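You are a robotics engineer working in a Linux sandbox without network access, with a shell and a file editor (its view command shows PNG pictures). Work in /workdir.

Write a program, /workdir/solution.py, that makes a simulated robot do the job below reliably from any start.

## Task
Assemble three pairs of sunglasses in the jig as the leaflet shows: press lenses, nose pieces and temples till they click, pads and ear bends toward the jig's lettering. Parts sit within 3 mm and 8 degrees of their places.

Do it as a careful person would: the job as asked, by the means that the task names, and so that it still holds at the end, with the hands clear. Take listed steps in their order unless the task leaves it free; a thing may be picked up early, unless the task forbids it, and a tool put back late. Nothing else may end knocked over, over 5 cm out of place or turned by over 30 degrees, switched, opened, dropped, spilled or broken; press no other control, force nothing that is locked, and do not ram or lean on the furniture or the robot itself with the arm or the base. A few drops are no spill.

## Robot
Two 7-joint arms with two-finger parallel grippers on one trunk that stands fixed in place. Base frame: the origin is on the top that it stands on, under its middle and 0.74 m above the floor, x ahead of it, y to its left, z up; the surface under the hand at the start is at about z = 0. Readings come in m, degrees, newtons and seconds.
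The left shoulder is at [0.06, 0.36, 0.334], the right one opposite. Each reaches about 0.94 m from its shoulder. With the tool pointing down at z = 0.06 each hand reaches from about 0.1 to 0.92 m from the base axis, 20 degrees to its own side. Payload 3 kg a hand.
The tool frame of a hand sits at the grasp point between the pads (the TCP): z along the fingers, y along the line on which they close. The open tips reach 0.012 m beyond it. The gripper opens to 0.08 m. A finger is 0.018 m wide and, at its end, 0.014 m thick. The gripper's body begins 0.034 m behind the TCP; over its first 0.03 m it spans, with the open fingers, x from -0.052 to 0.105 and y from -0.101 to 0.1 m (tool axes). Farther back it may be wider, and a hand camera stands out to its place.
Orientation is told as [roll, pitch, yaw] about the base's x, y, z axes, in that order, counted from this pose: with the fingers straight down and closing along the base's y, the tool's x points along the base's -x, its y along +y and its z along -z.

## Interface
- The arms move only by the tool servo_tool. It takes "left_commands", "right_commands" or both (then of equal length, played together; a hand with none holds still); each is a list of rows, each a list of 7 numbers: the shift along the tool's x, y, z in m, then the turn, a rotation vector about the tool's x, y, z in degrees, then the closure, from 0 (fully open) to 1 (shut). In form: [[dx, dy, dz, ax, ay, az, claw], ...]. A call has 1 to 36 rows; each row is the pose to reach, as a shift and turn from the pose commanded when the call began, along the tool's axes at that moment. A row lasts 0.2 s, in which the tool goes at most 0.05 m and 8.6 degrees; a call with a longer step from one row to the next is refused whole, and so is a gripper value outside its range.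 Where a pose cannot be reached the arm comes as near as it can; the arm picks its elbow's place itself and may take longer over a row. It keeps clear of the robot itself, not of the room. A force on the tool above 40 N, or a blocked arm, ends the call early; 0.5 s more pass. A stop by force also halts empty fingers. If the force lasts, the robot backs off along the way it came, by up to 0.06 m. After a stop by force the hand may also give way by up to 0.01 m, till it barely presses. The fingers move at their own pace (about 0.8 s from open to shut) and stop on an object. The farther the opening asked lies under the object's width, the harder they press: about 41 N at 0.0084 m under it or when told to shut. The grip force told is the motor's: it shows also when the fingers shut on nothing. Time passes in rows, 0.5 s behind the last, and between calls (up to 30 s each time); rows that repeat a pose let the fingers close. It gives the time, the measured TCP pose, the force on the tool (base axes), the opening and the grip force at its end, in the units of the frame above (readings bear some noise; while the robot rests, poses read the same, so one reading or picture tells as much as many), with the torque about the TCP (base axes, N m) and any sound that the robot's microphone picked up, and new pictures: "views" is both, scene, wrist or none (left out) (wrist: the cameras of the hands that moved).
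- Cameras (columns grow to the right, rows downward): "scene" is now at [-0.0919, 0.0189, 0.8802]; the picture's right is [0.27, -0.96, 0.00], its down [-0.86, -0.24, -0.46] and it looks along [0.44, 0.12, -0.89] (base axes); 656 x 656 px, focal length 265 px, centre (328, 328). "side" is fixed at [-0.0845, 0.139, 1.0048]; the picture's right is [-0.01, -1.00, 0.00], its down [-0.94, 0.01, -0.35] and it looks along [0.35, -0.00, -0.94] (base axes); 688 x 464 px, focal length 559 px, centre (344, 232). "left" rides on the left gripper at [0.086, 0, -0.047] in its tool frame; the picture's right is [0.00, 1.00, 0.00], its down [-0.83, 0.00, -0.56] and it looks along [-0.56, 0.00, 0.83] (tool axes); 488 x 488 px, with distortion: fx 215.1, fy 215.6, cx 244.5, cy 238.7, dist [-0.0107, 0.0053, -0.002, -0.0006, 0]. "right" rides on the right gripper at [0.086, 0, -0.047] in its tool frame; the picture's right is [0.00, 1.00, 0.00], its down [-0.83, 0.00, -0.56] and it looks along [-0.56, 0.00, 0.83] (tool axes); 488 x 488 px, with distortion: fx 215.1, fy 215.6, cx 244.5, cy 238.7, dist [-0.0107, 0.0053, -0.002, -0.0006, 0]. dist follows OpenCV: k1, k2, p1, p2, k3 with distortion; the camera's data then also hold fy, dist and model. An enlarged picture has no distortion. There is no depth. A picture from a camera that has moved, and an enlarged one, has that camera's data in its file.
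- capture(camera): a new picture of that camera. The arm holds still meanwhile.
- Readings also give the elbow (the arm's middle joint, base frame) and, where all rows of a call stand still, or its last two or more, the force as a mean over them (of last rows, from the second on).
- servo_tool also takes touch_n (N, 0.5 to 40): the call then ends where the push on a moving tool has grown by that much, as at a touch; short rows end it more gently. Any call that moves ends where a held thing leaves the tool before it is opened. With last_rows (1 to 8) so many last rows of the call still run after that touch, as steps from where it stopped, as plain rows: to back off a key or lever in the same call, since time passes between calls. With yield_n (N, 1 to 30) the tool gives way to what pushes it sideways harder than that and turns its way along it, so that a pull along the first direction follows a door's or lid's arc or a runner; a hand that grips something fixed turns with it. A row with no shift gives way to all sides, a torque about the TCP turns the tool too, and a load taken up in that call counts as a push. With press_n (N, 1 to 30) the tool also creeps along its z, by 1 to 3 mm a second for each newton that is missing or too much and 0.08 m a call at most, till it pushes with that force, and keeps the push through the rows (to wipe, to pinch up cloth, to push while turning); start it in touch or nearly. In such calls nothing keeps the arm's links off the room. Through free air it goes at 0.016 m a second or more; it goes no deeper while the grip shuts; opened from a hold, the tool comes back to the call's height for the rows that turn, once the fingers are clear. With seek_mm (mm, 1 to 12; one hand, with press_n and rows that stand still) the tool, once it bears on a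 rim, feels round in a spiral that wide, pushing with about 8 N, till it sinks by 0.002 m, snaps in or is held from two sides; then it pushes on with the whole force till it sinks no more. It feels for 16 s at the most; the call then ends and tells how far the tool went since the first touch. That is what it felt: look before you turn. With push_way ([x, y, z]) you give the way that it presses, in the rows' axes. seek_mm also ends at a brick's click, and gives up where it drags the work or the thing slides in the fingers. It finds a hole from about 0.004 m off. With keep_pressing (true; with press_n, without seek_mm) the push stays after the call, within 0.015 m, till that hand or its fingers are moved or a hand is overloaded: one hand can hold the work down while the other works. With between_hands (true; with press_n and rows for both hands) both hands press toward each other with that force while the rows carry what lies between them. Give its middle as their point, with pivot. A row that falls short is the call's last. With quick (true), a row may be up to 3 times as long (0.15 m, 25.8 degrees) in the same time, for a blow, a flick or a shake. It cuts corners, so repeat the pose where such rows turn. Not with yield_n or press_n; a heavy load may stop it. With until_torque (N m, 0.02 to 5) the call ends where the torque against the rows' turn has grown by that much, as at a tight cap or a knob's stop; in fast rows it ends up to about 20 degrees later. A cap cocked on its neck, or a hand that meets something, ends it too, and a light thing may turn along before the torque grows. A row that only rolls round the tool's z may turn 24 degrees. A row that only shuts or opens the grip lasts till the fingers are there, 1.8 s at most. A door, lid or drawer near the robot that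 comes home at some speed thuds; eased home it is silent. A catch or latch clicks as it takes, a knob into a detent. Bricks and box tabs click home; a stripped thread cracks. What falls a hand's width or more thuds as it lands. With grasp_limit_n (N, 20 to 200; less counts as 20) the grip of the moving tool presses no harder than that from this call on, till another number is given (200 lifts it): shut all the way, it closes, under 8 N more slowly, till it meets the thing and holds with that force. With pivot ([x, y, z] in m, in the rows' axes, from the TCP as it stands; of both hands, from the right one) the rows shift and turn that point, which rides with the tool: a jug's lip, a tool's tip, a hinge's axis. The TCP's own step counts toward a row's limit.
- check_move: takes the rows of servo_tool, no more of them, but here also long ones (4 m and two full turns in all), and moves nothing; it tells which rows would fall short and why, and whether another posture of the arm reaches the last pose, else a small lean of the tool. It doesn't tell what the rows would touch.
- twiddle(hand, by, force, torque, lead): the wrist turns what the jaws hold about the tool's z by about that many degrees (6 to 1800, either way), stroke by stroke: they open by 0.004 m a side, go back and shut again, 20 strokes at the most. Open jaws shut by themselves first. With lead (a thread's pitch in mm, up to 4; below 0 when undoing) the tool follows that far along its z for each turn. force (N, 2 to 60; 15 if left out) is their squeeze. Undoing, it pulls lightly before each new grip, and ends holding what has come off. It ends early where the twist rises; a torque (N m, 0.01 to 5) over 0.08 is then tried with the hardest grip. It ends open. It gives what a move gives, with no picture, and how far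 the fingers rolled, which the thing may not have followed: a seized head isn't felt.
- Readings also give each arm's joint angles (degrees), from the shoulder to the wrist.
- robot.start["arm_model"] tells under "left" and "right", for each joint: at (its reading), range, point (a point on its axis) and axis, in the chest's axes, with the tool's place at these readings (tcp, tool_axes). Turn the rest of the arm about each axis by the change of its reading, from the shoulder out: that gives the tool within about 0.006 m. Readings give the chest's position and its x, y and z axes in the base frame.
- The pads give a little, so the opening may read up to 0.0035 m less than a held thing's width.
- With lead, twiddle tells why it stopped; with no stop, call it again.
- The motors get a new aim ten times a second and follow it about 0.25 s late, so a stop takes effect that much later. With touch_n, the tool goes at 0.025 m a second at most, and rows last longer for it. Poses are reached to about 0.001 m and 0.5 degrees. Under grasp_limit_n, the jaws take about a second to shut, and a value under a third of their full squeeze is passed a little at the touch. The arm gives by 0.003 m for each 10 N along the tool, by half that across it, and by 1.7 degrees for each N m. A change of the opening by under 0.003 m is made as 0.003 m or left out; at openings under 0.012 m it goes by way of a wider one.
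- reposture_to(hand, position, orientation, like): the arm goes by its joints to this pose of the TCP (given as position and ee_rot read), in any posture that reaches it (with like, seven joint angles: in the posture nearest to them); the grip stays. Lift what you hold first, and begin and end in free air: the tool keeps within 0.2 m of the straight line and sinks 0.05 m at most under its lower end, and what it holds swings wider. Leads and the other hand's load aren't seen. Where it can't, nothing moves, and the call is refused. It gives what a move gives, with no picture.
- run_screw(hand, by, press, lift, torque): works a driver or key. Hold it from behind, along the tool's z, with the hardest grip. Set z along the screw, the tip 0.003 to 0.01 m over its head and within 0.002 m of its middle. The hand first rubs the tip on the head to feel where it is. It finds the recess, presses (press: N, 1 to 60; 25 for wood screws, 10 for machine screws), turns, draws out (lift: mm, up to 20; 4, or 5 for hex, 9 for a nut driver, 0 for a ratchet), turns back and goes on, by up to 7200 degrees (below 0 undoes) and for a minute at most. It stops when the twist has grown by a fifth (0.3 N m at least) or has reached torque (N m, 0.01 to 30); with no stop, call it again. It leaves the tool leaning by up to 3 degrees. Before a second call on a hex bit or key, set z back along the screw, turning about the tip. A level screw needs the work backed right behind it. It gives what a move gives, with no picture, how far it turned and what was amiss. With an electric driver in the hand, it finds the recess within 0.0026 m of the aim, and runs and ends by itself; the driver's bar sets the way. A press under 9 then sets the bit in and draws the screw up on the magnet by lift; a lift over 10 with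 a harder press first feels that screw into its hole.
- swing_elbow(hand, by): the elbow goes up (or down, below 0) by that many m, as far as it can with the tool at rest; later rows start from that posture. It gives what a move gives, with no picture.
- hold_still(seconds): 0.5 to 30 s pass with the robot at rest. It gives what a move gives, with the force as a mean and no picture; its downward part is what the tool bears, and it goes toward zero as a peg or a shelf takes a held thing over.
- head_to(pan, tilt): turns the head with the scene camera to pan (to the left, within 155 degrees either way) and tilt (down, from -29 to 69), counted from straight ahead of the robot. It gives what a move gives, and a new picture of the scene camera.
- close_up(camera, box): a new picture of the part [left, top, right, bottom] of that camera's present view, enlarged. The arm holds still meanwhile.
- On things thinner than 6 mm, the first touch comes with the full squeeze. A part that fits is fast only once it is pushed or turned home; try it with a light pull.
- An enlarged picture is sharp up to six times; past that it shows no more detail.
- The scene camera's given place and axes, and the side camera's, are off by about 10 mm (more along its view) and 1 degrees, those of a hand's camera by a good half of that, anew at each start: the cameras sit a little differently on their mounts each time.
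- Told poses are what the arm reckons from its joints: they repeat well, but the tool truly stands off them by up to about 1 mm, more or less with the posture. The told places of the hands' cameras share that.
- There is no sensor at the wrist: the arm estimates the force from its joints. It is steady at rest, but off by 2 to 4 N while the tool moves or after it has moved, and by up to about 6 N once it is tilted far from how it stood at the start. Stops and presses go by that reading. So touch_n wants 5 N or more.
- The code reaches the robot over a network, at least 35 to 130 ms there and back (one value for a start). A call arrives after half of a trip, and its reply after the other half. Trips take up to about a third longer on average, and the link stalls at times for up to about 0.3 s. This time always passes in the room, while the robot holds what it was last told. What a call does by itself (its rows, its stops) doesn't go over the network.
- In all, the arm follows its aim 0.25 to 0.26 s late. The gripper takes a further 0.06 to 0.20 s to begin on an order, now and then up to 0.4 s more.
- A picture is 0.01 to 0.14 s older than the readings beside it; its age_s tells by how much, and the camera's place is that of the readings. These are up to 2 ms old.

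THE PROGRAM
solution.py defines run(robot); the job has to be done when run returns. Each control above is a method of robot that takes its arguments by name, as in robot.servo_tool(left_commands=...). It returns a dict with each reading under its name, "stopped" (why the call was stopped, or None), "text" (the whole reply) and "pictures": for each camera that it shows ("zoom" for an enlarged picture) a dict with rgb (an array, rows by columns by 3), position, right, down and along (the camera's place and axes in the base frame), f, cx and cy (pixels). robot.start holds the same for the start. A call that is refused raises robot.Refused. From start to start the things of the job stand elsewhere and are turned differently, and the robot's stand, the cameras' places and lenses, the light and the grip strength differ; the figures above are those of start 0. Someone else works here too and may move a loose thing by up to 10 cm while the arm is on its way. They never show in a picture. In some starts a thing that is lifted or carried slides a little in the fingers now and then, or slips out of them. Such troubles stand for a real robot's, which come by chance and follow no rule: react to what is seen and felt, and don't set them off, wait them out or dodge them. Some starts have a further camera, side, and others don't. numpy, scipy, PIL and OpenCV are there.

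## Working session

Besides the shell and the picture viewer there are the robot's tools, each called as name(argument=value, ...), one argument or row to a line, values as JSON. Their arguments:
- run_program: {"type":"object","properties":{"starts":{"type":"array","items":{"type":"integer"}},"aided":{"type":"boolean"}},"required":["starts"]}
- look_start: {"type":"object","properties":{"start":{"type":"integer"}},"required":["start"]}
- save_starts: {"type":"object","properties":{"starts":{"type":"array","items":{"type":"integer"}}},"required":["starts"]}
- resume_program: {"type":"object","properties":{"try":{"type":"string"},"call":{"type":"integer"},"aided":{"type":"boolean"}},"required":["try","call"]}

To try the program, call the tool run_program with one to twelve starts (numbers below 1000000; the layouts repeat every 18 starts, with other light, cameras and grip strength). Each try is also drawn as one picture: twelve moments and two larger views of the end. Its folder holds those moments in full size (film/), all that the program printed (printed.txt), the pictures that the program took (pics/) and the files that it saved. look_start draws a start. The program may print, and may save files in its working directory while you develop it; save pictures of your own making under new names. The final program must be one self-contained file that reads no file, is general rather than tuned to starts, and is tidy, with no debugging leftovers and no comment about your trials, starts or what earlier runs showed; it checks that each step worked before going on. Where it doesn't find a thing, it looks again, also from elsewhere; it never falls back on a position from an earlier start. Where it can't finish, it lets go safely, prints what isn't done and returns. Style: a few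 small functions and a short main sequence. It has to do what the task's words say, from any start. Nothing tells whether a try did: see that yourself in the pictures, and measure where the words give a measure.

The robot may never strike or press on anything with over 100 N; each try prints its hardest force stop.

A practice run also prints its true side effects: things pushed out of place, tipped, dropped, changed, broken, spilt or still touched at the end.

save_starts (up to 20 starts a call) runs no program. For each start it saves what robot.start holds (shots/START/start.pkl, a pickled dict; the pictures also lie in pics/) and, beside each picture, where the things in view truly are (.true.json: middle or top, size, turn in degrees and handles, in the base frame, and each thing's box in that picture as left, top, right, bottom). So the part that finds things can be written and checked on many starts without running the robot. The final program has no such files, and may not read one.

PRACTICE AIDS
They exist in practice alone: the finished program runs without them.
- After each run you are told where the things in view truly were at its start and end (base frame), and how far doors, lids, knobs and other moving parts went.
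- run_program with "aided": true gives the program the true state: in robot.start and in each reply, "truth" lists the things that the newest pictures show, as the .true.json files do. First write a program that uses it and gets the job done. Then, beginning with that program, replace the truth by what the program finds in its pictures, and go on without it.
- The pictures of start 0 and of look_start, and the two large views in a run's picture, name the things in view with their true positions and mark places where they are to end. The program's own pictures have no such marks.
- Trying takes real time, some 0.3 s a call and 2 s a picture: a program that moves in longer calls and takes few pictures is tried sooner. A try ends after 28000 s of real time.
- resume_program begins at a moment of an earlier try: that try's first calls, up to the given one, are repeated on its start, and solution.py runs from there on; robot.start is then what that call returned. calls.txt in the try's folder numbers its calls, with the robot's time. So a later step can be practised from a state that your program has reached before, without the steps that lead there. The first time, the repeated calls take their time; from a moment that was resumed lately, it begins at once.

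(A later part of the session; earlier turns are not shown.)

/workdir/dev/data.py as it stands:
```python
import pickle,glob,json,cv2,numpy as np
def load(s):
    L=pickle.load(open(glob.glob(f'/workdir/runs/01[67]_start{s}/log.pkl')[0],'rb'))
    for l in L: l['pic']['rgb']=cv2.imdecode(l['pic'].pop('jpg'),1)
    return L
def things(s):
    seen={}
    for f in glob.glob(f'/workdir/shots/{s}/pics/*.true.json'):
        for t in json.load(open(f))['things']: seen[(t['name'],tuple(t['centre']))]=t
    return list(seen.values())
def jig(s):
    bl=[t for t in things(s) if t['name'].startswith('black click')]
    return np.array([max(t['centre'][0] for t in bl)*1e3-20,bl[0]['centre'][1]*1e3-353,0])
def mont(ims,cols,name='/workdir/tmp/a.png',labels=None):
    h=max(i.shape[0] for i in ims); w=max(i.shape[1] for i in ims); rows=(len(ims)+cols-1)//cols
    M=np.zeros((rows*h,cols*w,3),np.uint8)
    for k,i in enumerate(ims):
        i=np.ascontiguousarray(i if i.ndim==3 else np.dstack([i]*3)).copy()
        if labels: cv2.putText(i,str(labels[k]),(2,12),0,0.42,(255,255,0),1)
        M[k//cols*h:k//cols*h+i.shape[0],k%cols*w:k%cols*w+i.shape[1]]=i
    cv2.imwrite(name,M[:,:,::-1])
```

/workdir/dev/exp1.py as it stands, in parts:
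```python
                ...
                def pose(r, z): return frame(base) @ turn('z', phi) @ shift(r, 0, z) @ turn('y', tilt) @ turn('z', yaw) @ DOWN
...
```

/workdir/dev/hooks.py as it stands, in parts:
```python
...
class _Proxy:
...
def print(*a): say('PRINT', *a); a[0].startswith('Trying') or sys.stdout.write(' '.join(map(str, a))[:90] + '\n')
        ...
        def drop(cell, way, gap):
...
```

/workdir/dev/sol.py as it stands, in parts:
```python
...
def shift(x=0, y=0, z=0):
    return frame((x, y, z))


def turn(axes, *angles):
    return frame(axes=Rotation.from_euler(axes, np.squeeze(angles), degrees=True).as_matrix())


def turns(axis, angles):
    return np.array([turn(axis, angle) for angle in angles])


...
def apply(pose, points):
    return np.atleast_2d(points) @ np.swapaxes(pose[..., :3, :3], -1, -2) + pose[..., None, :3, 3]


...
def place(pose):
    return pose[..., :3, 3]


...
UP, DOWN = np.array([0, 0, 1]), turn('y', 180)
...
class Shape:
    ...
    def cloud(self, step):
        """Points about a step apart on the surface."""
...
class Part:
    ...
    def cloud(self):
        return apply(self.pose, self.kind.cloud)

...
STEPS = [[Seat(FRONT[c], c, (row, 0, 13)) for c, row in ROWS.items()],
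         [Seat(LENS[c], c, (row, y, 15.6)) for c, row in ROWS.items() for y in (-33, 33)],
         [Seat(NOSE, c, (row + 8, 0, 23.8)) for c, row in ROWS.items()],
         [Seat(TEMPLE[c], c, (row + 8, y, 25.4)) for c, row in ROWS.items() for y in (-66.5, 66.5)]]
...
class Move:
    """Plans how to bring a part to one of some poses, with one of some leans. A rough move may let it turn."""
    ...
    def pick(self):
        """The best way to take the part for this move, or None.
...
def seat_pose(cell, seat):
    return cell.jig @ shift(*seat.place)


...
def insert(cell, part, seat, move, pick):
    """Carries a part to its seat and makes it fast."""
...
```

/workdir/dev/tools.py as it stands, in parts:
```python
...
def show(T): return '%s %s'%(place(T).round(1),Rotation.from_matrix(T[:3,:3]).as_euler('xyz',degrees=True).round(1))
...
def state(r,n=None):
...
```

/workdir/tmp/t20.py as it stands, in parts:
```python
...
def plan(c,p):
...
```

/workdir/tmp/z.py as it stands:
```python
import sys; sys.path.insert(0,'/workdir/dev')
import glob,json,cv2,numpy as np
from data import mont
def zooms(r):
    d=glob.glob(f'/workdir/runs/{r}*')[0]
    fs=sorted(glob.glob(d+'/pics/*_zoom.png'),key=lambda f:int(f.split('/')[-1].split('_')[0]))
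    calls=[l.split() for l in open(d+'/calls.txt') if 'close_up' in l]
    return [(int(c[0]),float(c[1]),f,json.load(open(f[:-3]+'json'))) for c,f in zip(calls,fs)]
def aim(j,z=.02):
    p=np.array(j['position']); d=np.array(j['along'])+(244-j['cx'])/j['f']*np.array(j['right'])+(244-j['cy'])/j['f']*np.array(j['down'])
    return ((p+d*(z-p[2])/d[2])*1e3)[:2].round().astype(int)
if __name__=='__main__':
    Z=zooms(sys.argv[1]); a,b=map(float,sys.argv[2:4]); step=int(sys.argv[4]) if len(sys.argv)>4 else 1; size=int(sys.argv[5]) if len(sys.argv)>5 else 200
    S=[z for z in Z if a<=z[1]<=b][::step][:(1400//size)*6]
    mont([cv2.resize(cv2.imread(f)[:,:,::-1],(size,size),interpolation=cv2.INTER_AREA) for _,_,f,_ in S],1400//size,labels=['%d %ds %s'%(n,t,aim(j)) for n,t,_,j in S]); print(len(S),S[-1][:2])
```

View /workdir/tmp/a.png

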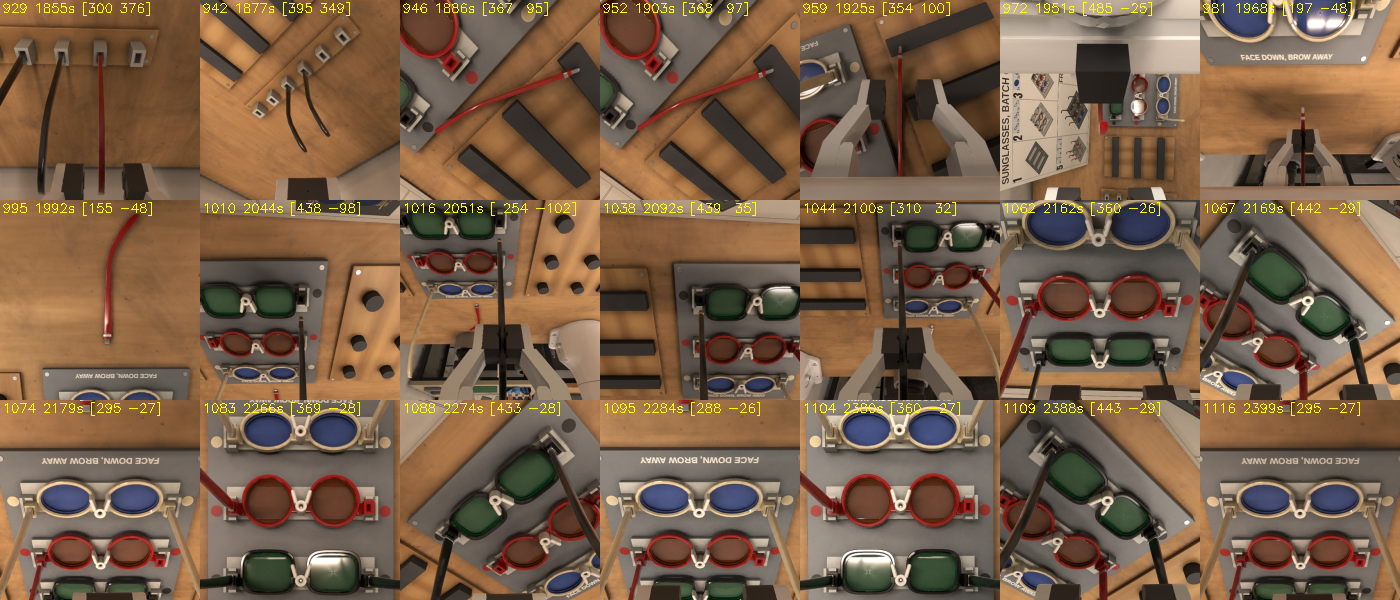

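```bash
cd /workdir && ./build.sh >/dev/null; cat build.sh; cat tmp/t20.py; ls -d runs/04[3-9]* runs/050* | tr '\n' ' '; cat src/50_arm.py
```

```text
#!/bin/bash
# build.sh [dev]: joins src/*.py into sol.py (for offline tests) and, with an argument, into solution.py
cd /workdir; cat src/*.py > dev/sol.py
[ "$1" = final ] && cp dev/sol.py solution.py
[ "$1" = dev ] && cat dev/sol.py dev/hooks.py > solution.py
exit 0
import sys; sys.path.insert(0,'/workdir/tmp')
from t10 import *
import t10
def setup(x,y,yaw,z=0.3):
    c=state('039_start91',260); p=near(c,-145,370)
    p.pose=c.jig@shift(x,y,z)@turn('z',yaw); p.tries=1
    for b in c.arms: b.joints,b.pose,b.aim,b.width=b.parked,b.parking,b.parking,30
    return c,p
def plan(c,p):
    t=time.time(); k=move_aside(c,p).pick(); print(' pick',k and (k.stop.arm.name,k.grip.cost,show(inv(c.jig)@k.stop.pose@DOWN)),'%.1f'%(time.time()-t)); t=time.time()
    last=[]
    def ch(o,pr,*a):
        r=och(o,pr,*a); last.append(r); return r
    sol.cheapest=ch
    try: nudge(c,p)
    except Stop_ as s:
        o=last[-1]; print(' nudge %.1f'%o[0],o[1][0].arm.name,show(inv(c.jig)@o[1][0].pose@DOWN),o[1][1:],o[1][0].joints.round(),'%.1f'%(time.time()-t)); k=k or o[1][0]
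    except Mishap as e: print(' ',e,time.time()-t)
    sol.cheapest=och
    return k
if __name__=='__main__':
    c,p=setup(-158,355,-44); print(show(c.jig)); s=plan(c,p); table(c,p,rough=True)
runs/043_start104 runs/043_start105 runs/043_start106 runs/043_start107 runs/043_start108 runs/043_start109 runs/043_start110 runs/043_start111 runs/043_start112 runs/043_start113 runs/043_start114 runs/043_start115 runs/045_start109 runs/045_start127 runs/045_start145 runs/045_start163 runs/045_start36 runs/045_start37 runs/045_start38 runs/046_start116 runs/046_start117 runs/046_start118 runs/046_start119 runs/046_start120 runs/046_start121 runs/046_start122 runs/046_start123 runs/046_start124 runs/046_start125 runs/046_start132 runs/046_start181 runs/047_start117 runs/048_start117 runs/048_start24 runs/048_start82 runs/048_start89 runs/049_start116 runs/050_start10 runs/050_start36 runs/050_start38 runs/050_start40 # ---------------------------------------------------------------- the arms

class Mishap(Exception):
    """A step did not go as meant."""


class Gone(Mishap):
    """A part is no longer where it was."""

    def __init__(self, part, how):
        super().__init__(f'a {part.kind.name} {how}')
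        self.part = part


def persist(step, *arguments):
    """Does a step, in up to three tries."""
    for _ in range(2):
        try:
            return step(*arguments)
        except Mishap as mishap:
            print(f'Trying again: {mishap}.')
    return step(*arguments)


class Chain:
    """The kinematics of one arm."""

    def __init__(self, start, name):
        model = start['arm_model'][name]
        chest = frame(np.multiply(start['chest position'], 1000), np.transpose(start['chest axes']))
        self.points = apply(chest, np.multiply(model['point'], 1000))
        self.axes = unit(model['axis'] @ chest[:3, :3].T)
        self.tool = chest @ frame(np.multiply(model['tcp'], 1000), np.transpose(model['tool_axes']))
        self.rest = np.array(model['at'])
        self.low, self.high = np.transpose(model['range']) + [[4], [-4]]
        self.low[1] = -60       # the arm is not to swing back, where nothing is known of the room

    def forward(self, joints):
        """For rows of joint angles: the tool's poses, and points on and directions of the joints' axes."""
        turns = Rotation.from_rotvec((self.axes * (joints - self.rest)[:, :, None]).reshape(-1, 3), degrees=True)
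        axes, offset, points, ways = np.eye(3)[None].repeat(len(joints), 0), 0, [], []
        for point, axis, rotation in zip(self.points, self.axes, turns.as_matrix().reshape(-1, 7, 3, 3).swapaxes(0, 1)):
            points.append(axes @ point + offset)
            ways.append(axes @ axis)
            axes = axes @ rotation
            offset = points[-1] - axes @ point
        return frame(offset, axes) @ self.tool, np.stack(points, 1), np.stack(ways, 1)

    def solve(self, pose, joints, rounds=30):
        """Moves rows of joint angles toward a tool pose. Returns them, and which of them reach it."""
        for _ in range(rounds):
            tools, points, ways = self.forward(joints)
            angles = Rotation.from_matrix(pose[:3, :3] @ tools[:, :3, :3].swapaxes(1, 2)).as_rotvec()
            errors = np.c_[place(pose) - place(tools), 200 * angles]
            if np.abs(errors).max() < .5:
                break
            effects = np.concatenate([np.cross(ways, place(tools)[:, None] - points), 200 * ways], 2)
            weights = np.tile([1, 1, .3, 1, 1, 1, 1], (len(joints), 1))
            for _ in range(2):
                weighted = effects * weights[:, :, None]
                pulls = np.linalg.solve(weighted.swapaxes(1, 2) @ effects + 100 * np.eye(6), errors[:, :, None])
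                steps = np.degrees(weighted @ pulls)[:, :, 0]
                weights = np.where(np.where(steps < 0, joints <= self.low, joints >= self.high), .001, weights)
            joints = np.clip(joints + steps / np.maximum(1, np.abs(steps).max(1)[:, None] / 25), self.low, self.high)
        return joints, np.abs(errors).max(1) < 1

    def postures(self, pose):
        """Rows of joint angles that reach a tool pose."""
        sign, (x, y, _) = self.axes[0, 2], place(pose) - self.points[0]
        bends = [(0, 0, 40), (25, 0, 40), (-25, 0, 40), (0, 70, 15), (0, -70, 15)]
        bends += [(elbow, wrist, -15) for elbow in (-30, 0, 30) for wrist in (-140, 140)]
        seeds = np.array([(sign * np.degrees(np.arctan2(y, x)), 10, a, 130, b, c, 0) for a, b, c in bends])
        roll = inv(self.forward(seeds)[0]) @ pose
        seeds[:, 6] = (sign * np.degrees(np.arctan2(roll[:, 1, 0] - roll[:, 0, 1], roll[:, 0, 0] + roll[:, 1, 1]))
                       + 225) % 360 - 225
        joints, reached = self.solve(pose, seeds)
        return joints[reached]

    def strain(self, joints):
        """How awkward postures are: twisted, or near the joints' ends."""
        room = np.minimum(joints - self.low, self.high - joints)
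        return np.abs(joints[:, 4]) / 100 + np.abs(joints[:, 2]) / 60 + np.maximum(0, 1.5 - room / 8).sum(1)

    def plainest(self, pose):
        """The least awkward posture that reaches a tool pose, or the first one where none does."""
        return min(self.postures(pose), key=lambda joints: self.strain(joints[None])[0], default=self.rest)

    def bones(self, joints):
        """The middles of balls that fill the arm from the shoulder to the wrist, for rows of joint angles."""
        tools, points, ways = (np.swapaxes(array, 0, 1) for array in self.forward(joints))
        shoulder = [points[1] + side * ways[1] for side in (-70, 0, 70)]
        elbow = [points[2], points[3] - 55 * ways[3], points[3] + 55 * ways[3]]
        forearm = np.linspace(points[3], points[4], 5)
        bulge = forearm[3:] + 72 * np.sign(self.axes[0, 2]) * ways[5]      # the two arms mirror each other
        wrist = [*bulge, points[6] - 107 * tools[:3, :, 2].T, points[6]]
        return np.stack([*shoulder, *np.linspace(points[1], points[2], 4)[1:-1], *elbow, *forearm, *wrist], 1)


def hand_boxes(narrow, wide):
    """The room that the hand takes with its jaws between two openings, as low and high corners in the tool frame."""
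    boxes = [(-24, -105, -100, 24, 105, -32), (-36, -50, -110, 36, 50, -42), (-48, -48, -200, 48, 48, -97),
             (-56, -19, -88, -28, 19, -40), (30, -21, -103, 113, 21, -42)]
    for half, inner, outer, back, tip in ((5.5, 0, 14.5, 0, 12), (8.8, 0, 15, -7, 9.5), (10, 8, 21, -16, -6),
                                          (10.5, 13, 27, -37, -16)):
        near, far = narrow / 2 + inner, wide / 2 + outer
        boxes += [(-half, near, back, half, far, tip), (-half, -far, back, half, -near, tip)]
    return np.reshape(boxes, (-1, 2, 3))


@cache
def hand_cloud(narrow, wide, step):
    return Shape(*[box(*corners.T.ravel()) for corners in hand_boxes(narrow, wide)]).cloud(step)


BALL = 70 * unit(Shape(box(-1, 1, -1, 1, -1, 1)).cloud(.5))


def camera_pose(shot):
    axes = Rotation.from_matrix(np.transpose([shot['right'], shot['down'], shot['along']])).as_matrix()
    return frame(np.multiply(shot['position'], 1000), axes)


class Arm:
    """One arm with its gripper and camera."""

    def __init__(self, robot, name):
        self.robot, self.name, self.chain = robot, name, Chain(robot.start, name)
        self.lens = robot.start['pictures'][name]
        self.mount, self.grey, self.claw, self.snapped = np.eye(4), 160, 0, False
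        self.held, self.grip, self.failures, self.trail = None, None, [], []
        self.read(robot.start)
        self.aim, self.camera = self.pose, inv(self.pose) @ camera_pose(self.lens)
        self.base = self.chain.points[0, :2]
        self.foot = Shape(solid(lathe(*self.base, [(100, 0), (100, 20), (82, 50), (82, 420)], 40))).cloud(15)
        self.parking = shift(350, self.base[1], 700) @ DOWN
        self.parked = self.chain.plainest(self.parking)

    def read(self, reply):
        position, angles = np.multiply(reply[f'{self.name}_position'], 1000), reply[f'{self.name}_ee_rot']
        self.pose = frame(position) @ turn('xyz', *angles) @ DOWN
        self.joints = np.array(reply[f'{self.name}_joint angles'])
        self.width, self.push = reply[f'{self.name}_gripper_width'] * 1000, reply[f'{self.name}_contact_force'][2]
        self.snapped |= 'snap' in reply['text']
        if self.held:
            self.held.pose = self.pose @ inv(self.grip.pose)
            if self.width < 1.2 or 'left the tool' in reply['text']:
                part, self.held, self.aim = self.held, None, self.pose
                raise Gone(part, 'slipped out of the fingers')
            if self.width < self.grip.width - (6 if self.grip.rough else self.held.kind.leeway):
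                self.grip, self.aim = self.grip._replace(width=self.width, rough=True), self.pose
                raise Mishap(f'a {self.held.kind.name} has turned in the fingers')
        return reply

    def body(self, joints):
        """Points on the arm and its hand in a posture."""
        bones, tool = self.chain.bones(joints[None])[0], self.chain.forward(joints[None])[0][0]
        return np.vstack([self.foot, *bones[:, None] + BALL, apply(tool, hand_cloud(0, 80, 15))])

    def play(self, poses, **options):
        """Leads the tool through poses, one a row."""
        rows = np.c_[twist(inv(self.aim) @ np.array(poses)) / ([1000] * 3 + [1] * 3), np.full(len(poses), self.claw)]
        try:
            reply = self.read(self.robot.servo_tool(**{f'{self.name}_commands': rows.tolist()}, **options))
        except self.robot.Refused:
            raise Mishap(f'the {self.name} arm refused a move') from None
        strayed = reply['stopped'] or norm(place(poses[-1]) - place(self.pose)) > 1.5
        self.aim = self.pose if strayed else poses[-1]
        return reply

    def glide(self, goal, step=12, **options):
        """Moves the tool in a straight line."""
        way = twist(inv(self.aim) @ goal)
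        count = int(np.clip(np.ceil(max(norm(way[:3]) / step, norm(way[3:]) / 4)), 1, 35))
        return self.play([*self.aim @ untwist(np.linspace(0, way, count + 1)[1:]), goal], **options)

    def lower(self, goal):
        """Moves over a pose, then gently down to it or to a touch. Returns how far above it the tool ends."""
        self.glide(shift(z=self.aim[2, 3] - goal[2, 3]) @ goal)
        if self.aim[2, 3] - goal[2, 3] < 25 or not self.glide(shift(z=18) @ goal, 4, touch_n=8)['stopped']:
            self.glide(goal, 1.2, touch_n=6)
        return self.pose[2, 3] - goal[2, 3]

    def rise(self, height):
        """Lifts the tool straight up to a height."""
        for _ in range(2):
            if self.pose[2, 3] < height - 3:
                self.glide(shift(z=height - self.aim[2, 3]) @ self.aim, 8)

    def jaws(self, opening, **options):
        """Opens or shuts the fingers, and goes on if a jolt halts them."""
        claw = float(np.clip(1 - opening / 80, 0, 1))
        if claw != self.claw or options:
            self.claw = claw
            if self.play([self.aim] * 2, **options)['stopped']:
                self.play([self.aim] * 2, **options)

    def release(self, opening):
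        """Slackens the grip before it opens, so that the pads do not flick a light part away."""
        self.held = None
        self.jaws(self.width)
        self.jaws(opening)

    def press(self):
        """Pushes down harder and harder, then eases off. Tells whether something snapped.

        The arm gives sideways as it pushes. Bare fingertips are led back, or they would drag the part round."""
        way, start = (-self.aim[2, :3]).tolist(), self.pose
        pushes = [(0, dict(press_n=force, push_way=way)) for force in range(6, 31, 4)] + [(1.2, {}), (1, {}), (4, {})]
        for depth, options in pushes:
            x, y, _ = place(start - self.pose) * (self.held is None)
            if self.snapped or self.play([shift(x, y, -depth) @ self.aim] * 4, **options)['stopped']:
                break
        if self.push > 8:
            self.glide(shift(z=(self.push - 4) / 3) @ self.aim, 1.5)
        return self.snapped

    def swing(self, joints, pose=None, halve=True):
        """Goes by the joints to a posture, or leads the tool along the same way. Tells whether it got there."""
        pose = self.chain.forward(joints[None])[0][0] if pose is None else pose
        goal = dict(position=(place(pose) / 1000).tolist(), orientation=roll_pitch_yaw(pose @ DOWN).tolist())
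        try:
            reply = self.read(self.robot.reposture_to(hand=self.name, like=joints.tolist(), **goal))
            self.aim = self.pose if reply['stopped'] else pose
        except self.robot.Refused:
            if np.abs(joints - self.joints)[[2, 4]].max() > 30:
                return halve and self.swing((self.joints + joints) / 2, None, False) and self.swing(joints, pose, False)
            reply = self.play([*self.chain.forward(np.linspace(self.joints, joints, 31)[1:-1])[0], pose, pose])
        if reply['stopped']:
            self.failures.append(pose)
            raise Mishap(f'the {self.name} arm was stopped on its way')
        return norm(place(self.pose) - place(pose)) < 5

    def straighten(self):
        """Lifts the tool straight up, clear of the work, and meanwhile draws the elbow in, away from any wall."""
        top = shift(z=450 - self.pose[2, 3]) @ self.pose
        for pose, joints in zip(np.linspace(self.pose, top, 5), np.linspace(self.joints, self.chain.plainest(top), 5)):
            if pose[2, 3] > self.pose[2, 3] + 5:
                self.swing(joints, pose)

    def outline(self):
        """The hand as a (shape, pose) pair."""
        return Shape(*finger_solids(self.width), box(-21, 21, -102, 102, -100, -36)), self.pose

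    def snap(self, point=None, radius=0, blockers=()):
        """An enlarged picture of what lies within a radius of a point, or of the whole view."""
        lens, size = self.lens, len(self.lens['rgb'])
        corner, side = np.zeros(2), size
        if point is not None:
            local = apply(inv(self.pose @ self.camera @ self.mount), point)[0]
            side = np.clip(2 * lens['f'] * radius * norm(local) / local[2] ** 2, size / 6, size)
            corner = np.clip(local[:2] / local[2] * lens['f'] + (lens['cx'], lens['cy']) - side / 2, 0, size - side)
        window = [int(v) for v in (*corner, *corner + side)]
        shot = self.robot.close_up(camera=self.name, box=window)['pictures']['zoom']
        return Picture(shot['rgb'], camera_pose(shot) @ self.mount, shot['f'], np.array([shot['cx'], shot['cy']]) - .5,
                       self.grey, [self.outline(), *blockers])
```

```bash
cd /workdir && cat tmp/t10.py; cat > tmp/t40.py <<'E'
import sys; sys.path.insert(0,'/workdir/tmp')
from t20 import *
def endstate(r,drop=('red',1)):
    c=state(r); 
    seat=next(s for s in STEPS[3] if s.colour==drop[0] and s.place[1]*drop[1]>0)
    p=next(q for q in c.parts if q.seat is seat); p.seat=None; p.was_held=True; p.tries=1
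    for b in c.arms: b.joints,b.pose,b.aim,b.width=b.parked,b.parking,b.parking,30
    return c,p,seat
def lay(c,p,x,y,yaw,k=0):
    lying=p.kind.rests[k]@shift(*-p.kind.shape.middle); z=apply(lying,p.kind.cloud)[:,2].min()
    p.pose=shift(x,y,-z)@turn('z',yaw)@lying
if __name__=='__main__':
    c,p,seat=endstate('046_start119'); print(show(c.jig),len(c.parts))
    for k in range(2):
      for yaw in (-90,90,-99,81):
        lay(c,p,143,-27,yaw,k); print(k,yaw,'tenon at',place(p.pose).round(),'tip',p.cloud()[np.argmax(p.kind.cloud[:,2])].round())
        t=time.time(); m=Move(c,p,seat_pose(c,seat)[None],turns('x',p.kind.leans)); q=m.pick(); print(' direct',q and (q.stop.arm.name,q.grip.cost,show(q.stop.pose@DOWN)),'%.1f'%(time.time()-t))
        plan(c,p)
E
python tmp/t40.py
```

```text
import sys; sys.path.insert(0,'/workdir/tmp')
from why import *
class Stop_(Exception): pass
def go(self,stop): raise Stop_(stop)
Cell.go=go; Arm.jaws=lambda *a,**k:None
import sol
och=sol.cheapest
def test(r,n,x,y):
    c=state(r,n); p=near(c,x,y)
    for b in c.arms: b.width=30
    print(r,p.kind.name,show(inv(c.jig)@p.pose),'tucks',c.tucks(p),'tries',p.tries); t=time.time()
    p.tries=1
    k=move_aside(c,p).pick(); print(' pick',k and (k.stop.arm.name,k.grip.cost,show(inv(c.jig)@k.stop.pose@DOWN)),time.time()-t); t=time.time()
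    last=[]
    def ch(o,pr,*a):
        r=och(o,pr,*a); last.append(r); return r
    sol.cheapest=ch
    try: nudge(c,p)
    except Stop_ as s: o=last[-1]; print(' nudge %.1f'%o[0],o[1][0].arm.name,show(inv(c.jig)@o[1][0].pose@DOWN),o[1][1:],time.time()-t)
    except Mishap as e: print(' ',e,time.time()-t)
    sol.cheapest=och
if __name__=='__main__':
    test('036_start42',644,-19,3); test('036_start37',661,57,215); test('036_start40',725,40,-83); test('036_start46',1794,-35,6); test('036_start46',1819,-39,-39); test('036_start46',1829,-35,-72)
[365.3 -29.4  -0.3] [0.  0.  0.1] 18
0 -90 tenon at [209. -41.   2.] tip [71. -8.  3.]
 direct ('right', 4.0, '[128.8 -40.7  12.9] [ -0.  -0. 180.]') 4.4
 pick ('right', 4.0, '[-236.5  -10.8   13.1] [ -0.    0.  179.9]') 2.3
 nudge 9.5 right [-133.9   -1.3   13.7] [-0.   0.  -0.1] (array([-45.,   0.,   0.]), 0) [ 62.  11.   0. 160.   0.   9.  62.] 1.1
0 90 tenon at [ 77. -13.   2.] tip [215. -46.   3.]
 direct None 4.4
 pick ('right', 4.0, '[-208.1   16.5   13.1] [  0.    0.  179.9]') 1.8
 nudge 9.8 right [-197.1   36.3   14.4] [ 0.  -0.  29.9] (array([ -7.81, -44.32,   0.  ]), 0) [ 54.  13.  15. 157. -19.  11.  57.] 0.8
0 -99 tenon at [206. -51.   2.] tip [74.  3.  3.]
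 direct ('right', 4.0, '[126.8 -38.3  12.9] [ -0.  -0. 171.]') 4.3
 pick ('right', 4.0, '[-238.5   -8.4   13.1] [ -0.   -0.  170.9]') 2.5
 nudge 13.1 right [-136.5  -15.8   14. ] [-0.   0.  -0.1] (array([-45.,   0.,   0.]), 0) [ 62.  -8.  -0. 164.   0.  24.  62.] 4.0
0 81 tenon at [80. -3.  2.] tip [212. -57.   3.]
 direct None 5.1
 pick ('right', 4.0, '[-206.1   14.2   13.1] [  0.   -0.  170.9]') 2.2
 nudge 10.5 right [-176.    24.2   14.4] [-0.   0.  -0.1] (array([-22.5 , -38.97,   0.  ]), 0) [ 50.  12.  15. 158. -19.  10.  83.] 1.5
1 -90 tenon at [ 77. -41.   2.] tip [215.  -8.   2.]
 direct ('right', 4.0, '[157.2 -40.7  12.9] [  0.  -0. 180.]') 4.3
 pick ('right', 4.0, '[-208.1  -10.9   13.1] [  0.    0.  179.9]') 1.7
 nudge 10.3 right [-192.7  -29.8   14. ] [ 0.  -0.  29.9] (array([-12.16,  68.94,   0.  ]), 0) [ 69.   7.   0. 169.   0.   4.  39.] 0.9
1 90 tenon at [209. -13.   2.] tip [ 71. -46.   2.]
 direct ('right', 4.0, '[128.8 -13.3  12.9] [ -0.  -0. 180.]') 3.4
 pick ('right', 4.0, '[-236.5   16.6   13.1] [ -0.    0.  179.9]') 2.3
 nudge 10.0 right [-133.9    9.5   14.4] [-0.   0.  -0.1] (array([-45.,   0.,   0.]), 0) [ 63.  -5.  -0. 160.   0.  25.  63.] 1.2
1 -99 tenon at [ 76. -30.   2.] tip [217. -20.   2.]
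 direct ('right', 4.0, '[154.9 -42.8  12.9] [  0.   0. 171.]') 3.5
 pick ('right', 4.0, '[-210.4  -12.9   13.1] [  0.   -0.  170.9]') 1.6
 nudge 8.6 right [-131.6    0.3   13.7] [-0.   0.  -0.1] (array([-45.,   0.,   0.]), 0) [ 62.  12.   0. 159.   0.   9.  62.] 0.6
1 81 tenon at [210. -24.   2.] tip [ 69. -34.   2.]
 direct ('right', 4.0, '[131.1 -11.2  12.9] [ -0.  -0. 171.]') 3.4
 pick ('right', 5.0, '[-198.6   12.9   13.1] [ -0.   -0.  170.9]') 2.3
 nudge 9.2 right [-131.4    6.7   13.3] [-0.   0.  -0.1] (array([-45.,   0.,   0.]), 0) [ 63.  -6.  -0. 160.   0.  26.  63.] 0.8
```

```bash
cd /workdir && sed -n '960,1012p' runs/051_start137/calls.txt | cut -c1-230; echo ...; sed -n '1055,1085p' runs/051_start137/calls.txt | cut -c1-150; python tmp/z.py 051_start137 1895 2050 1 280
```

```text
960 1926.7 s servo_tool
961 1930.3 s servo_tool
962 1934.4 s servo_tool
963 1935.8 s servo_tool
964 1938.6 s servo_tool
965 1941.0 s reposture_to
966 1943.2 s reposture_to
967 1945.0 s servo_tool
968 1945.1 s close_up
969 1946.5 s servo_tool
970 1948.7 s reposture_to
971 1950.9 s reposture_to
972 1951.0 s close_up
973 1955.2 s servo_tool
974 1957.4 s reposture_to
975 1959.6 s reposture_to
976 1961.0 s servo_tool
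977 1964.8 s reposture_to
978 1966.4 s reposture_to
979 1968.1 s reposture_to
980 1968.2 s close_up
981 1968.5 s close_up
982 1969.7 s servo_tool
983 1972.2 s servo_tool
984 1975.9 s servo_tool
985 1976.9 s servo_tool
986 1978.4 s servo_tool
987 1980.5 s servo_tool
988 1981.9 s servo_tool
989 1983.7 s reposture_to
990 1983.8 s close_up
991 1986.3 s reposture_to
992 1988.5 s reposture_to
993 1990.3 s reposture_to
994 1992.0 s reposture_to
995 1992.1 s close_up
996 2019.4 s servo_tool
997 2021.7 s reposture_to
998 2023.6 s reposture_to
999 2025.4 s reposture_to
1000 2027.3 s reposture_to
1001 2028.7 s servo_tool
1002 2028.8 s close_up
1003 2030.2 s servo_tool
1004 2032.2 s servo_tool
1005 2036.1 s servo_tool
1006 2037.3 s servo_tool
1007 2039.3 s servo_tool
1008 2041.7 s reposture_to
1009 2044.0 s reposture_to
1010 2044.2 s close_up
1011 2046.2 s reposture_to
1012 2047.9 s reposture_to
...
1055 2152.2 s servo_tool
1056 2153.8 s reposture_to
1057 2153.9 s close_up
1058 2156.3 s reposture_to
1059 2158.7 s reposture_to
1060 2160.6 s reposture_to
1061 2162.4 s reposture_to
1062 2162.5 s close_up
1063 2164.5 s reposture_to
1064 2164.6 s close_up
1065 2167.3 s reposture_to
1066 2169.8 s reposture_to
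1067 2169.9 s close_up
1068 2171.7 s reposture_to
1069 2171.9 s close_up
1070 2173.7 s reposture_to
1071 2175.5 s reposture_to
1072 2177.4 s reposture_to
1073 2179.2 s reposture_to
1074 2179.3 s close_up
1075 2196.3 s servo_tool
1076 2213.3 s servo_tool
1077 2230.1 s servo_tool
1078 2246.3 s servo_tool
1079 2263.1 s servo_tool
1080 2264.7 s reposture_to
1081 2264.8 s close_up
1082 2266.8 s reposture_to
1083 2266.9 s close_up
1084 2269.2 s reposture_to
1085 2269.4 s close_up
12 (1013, 2048.1)
```

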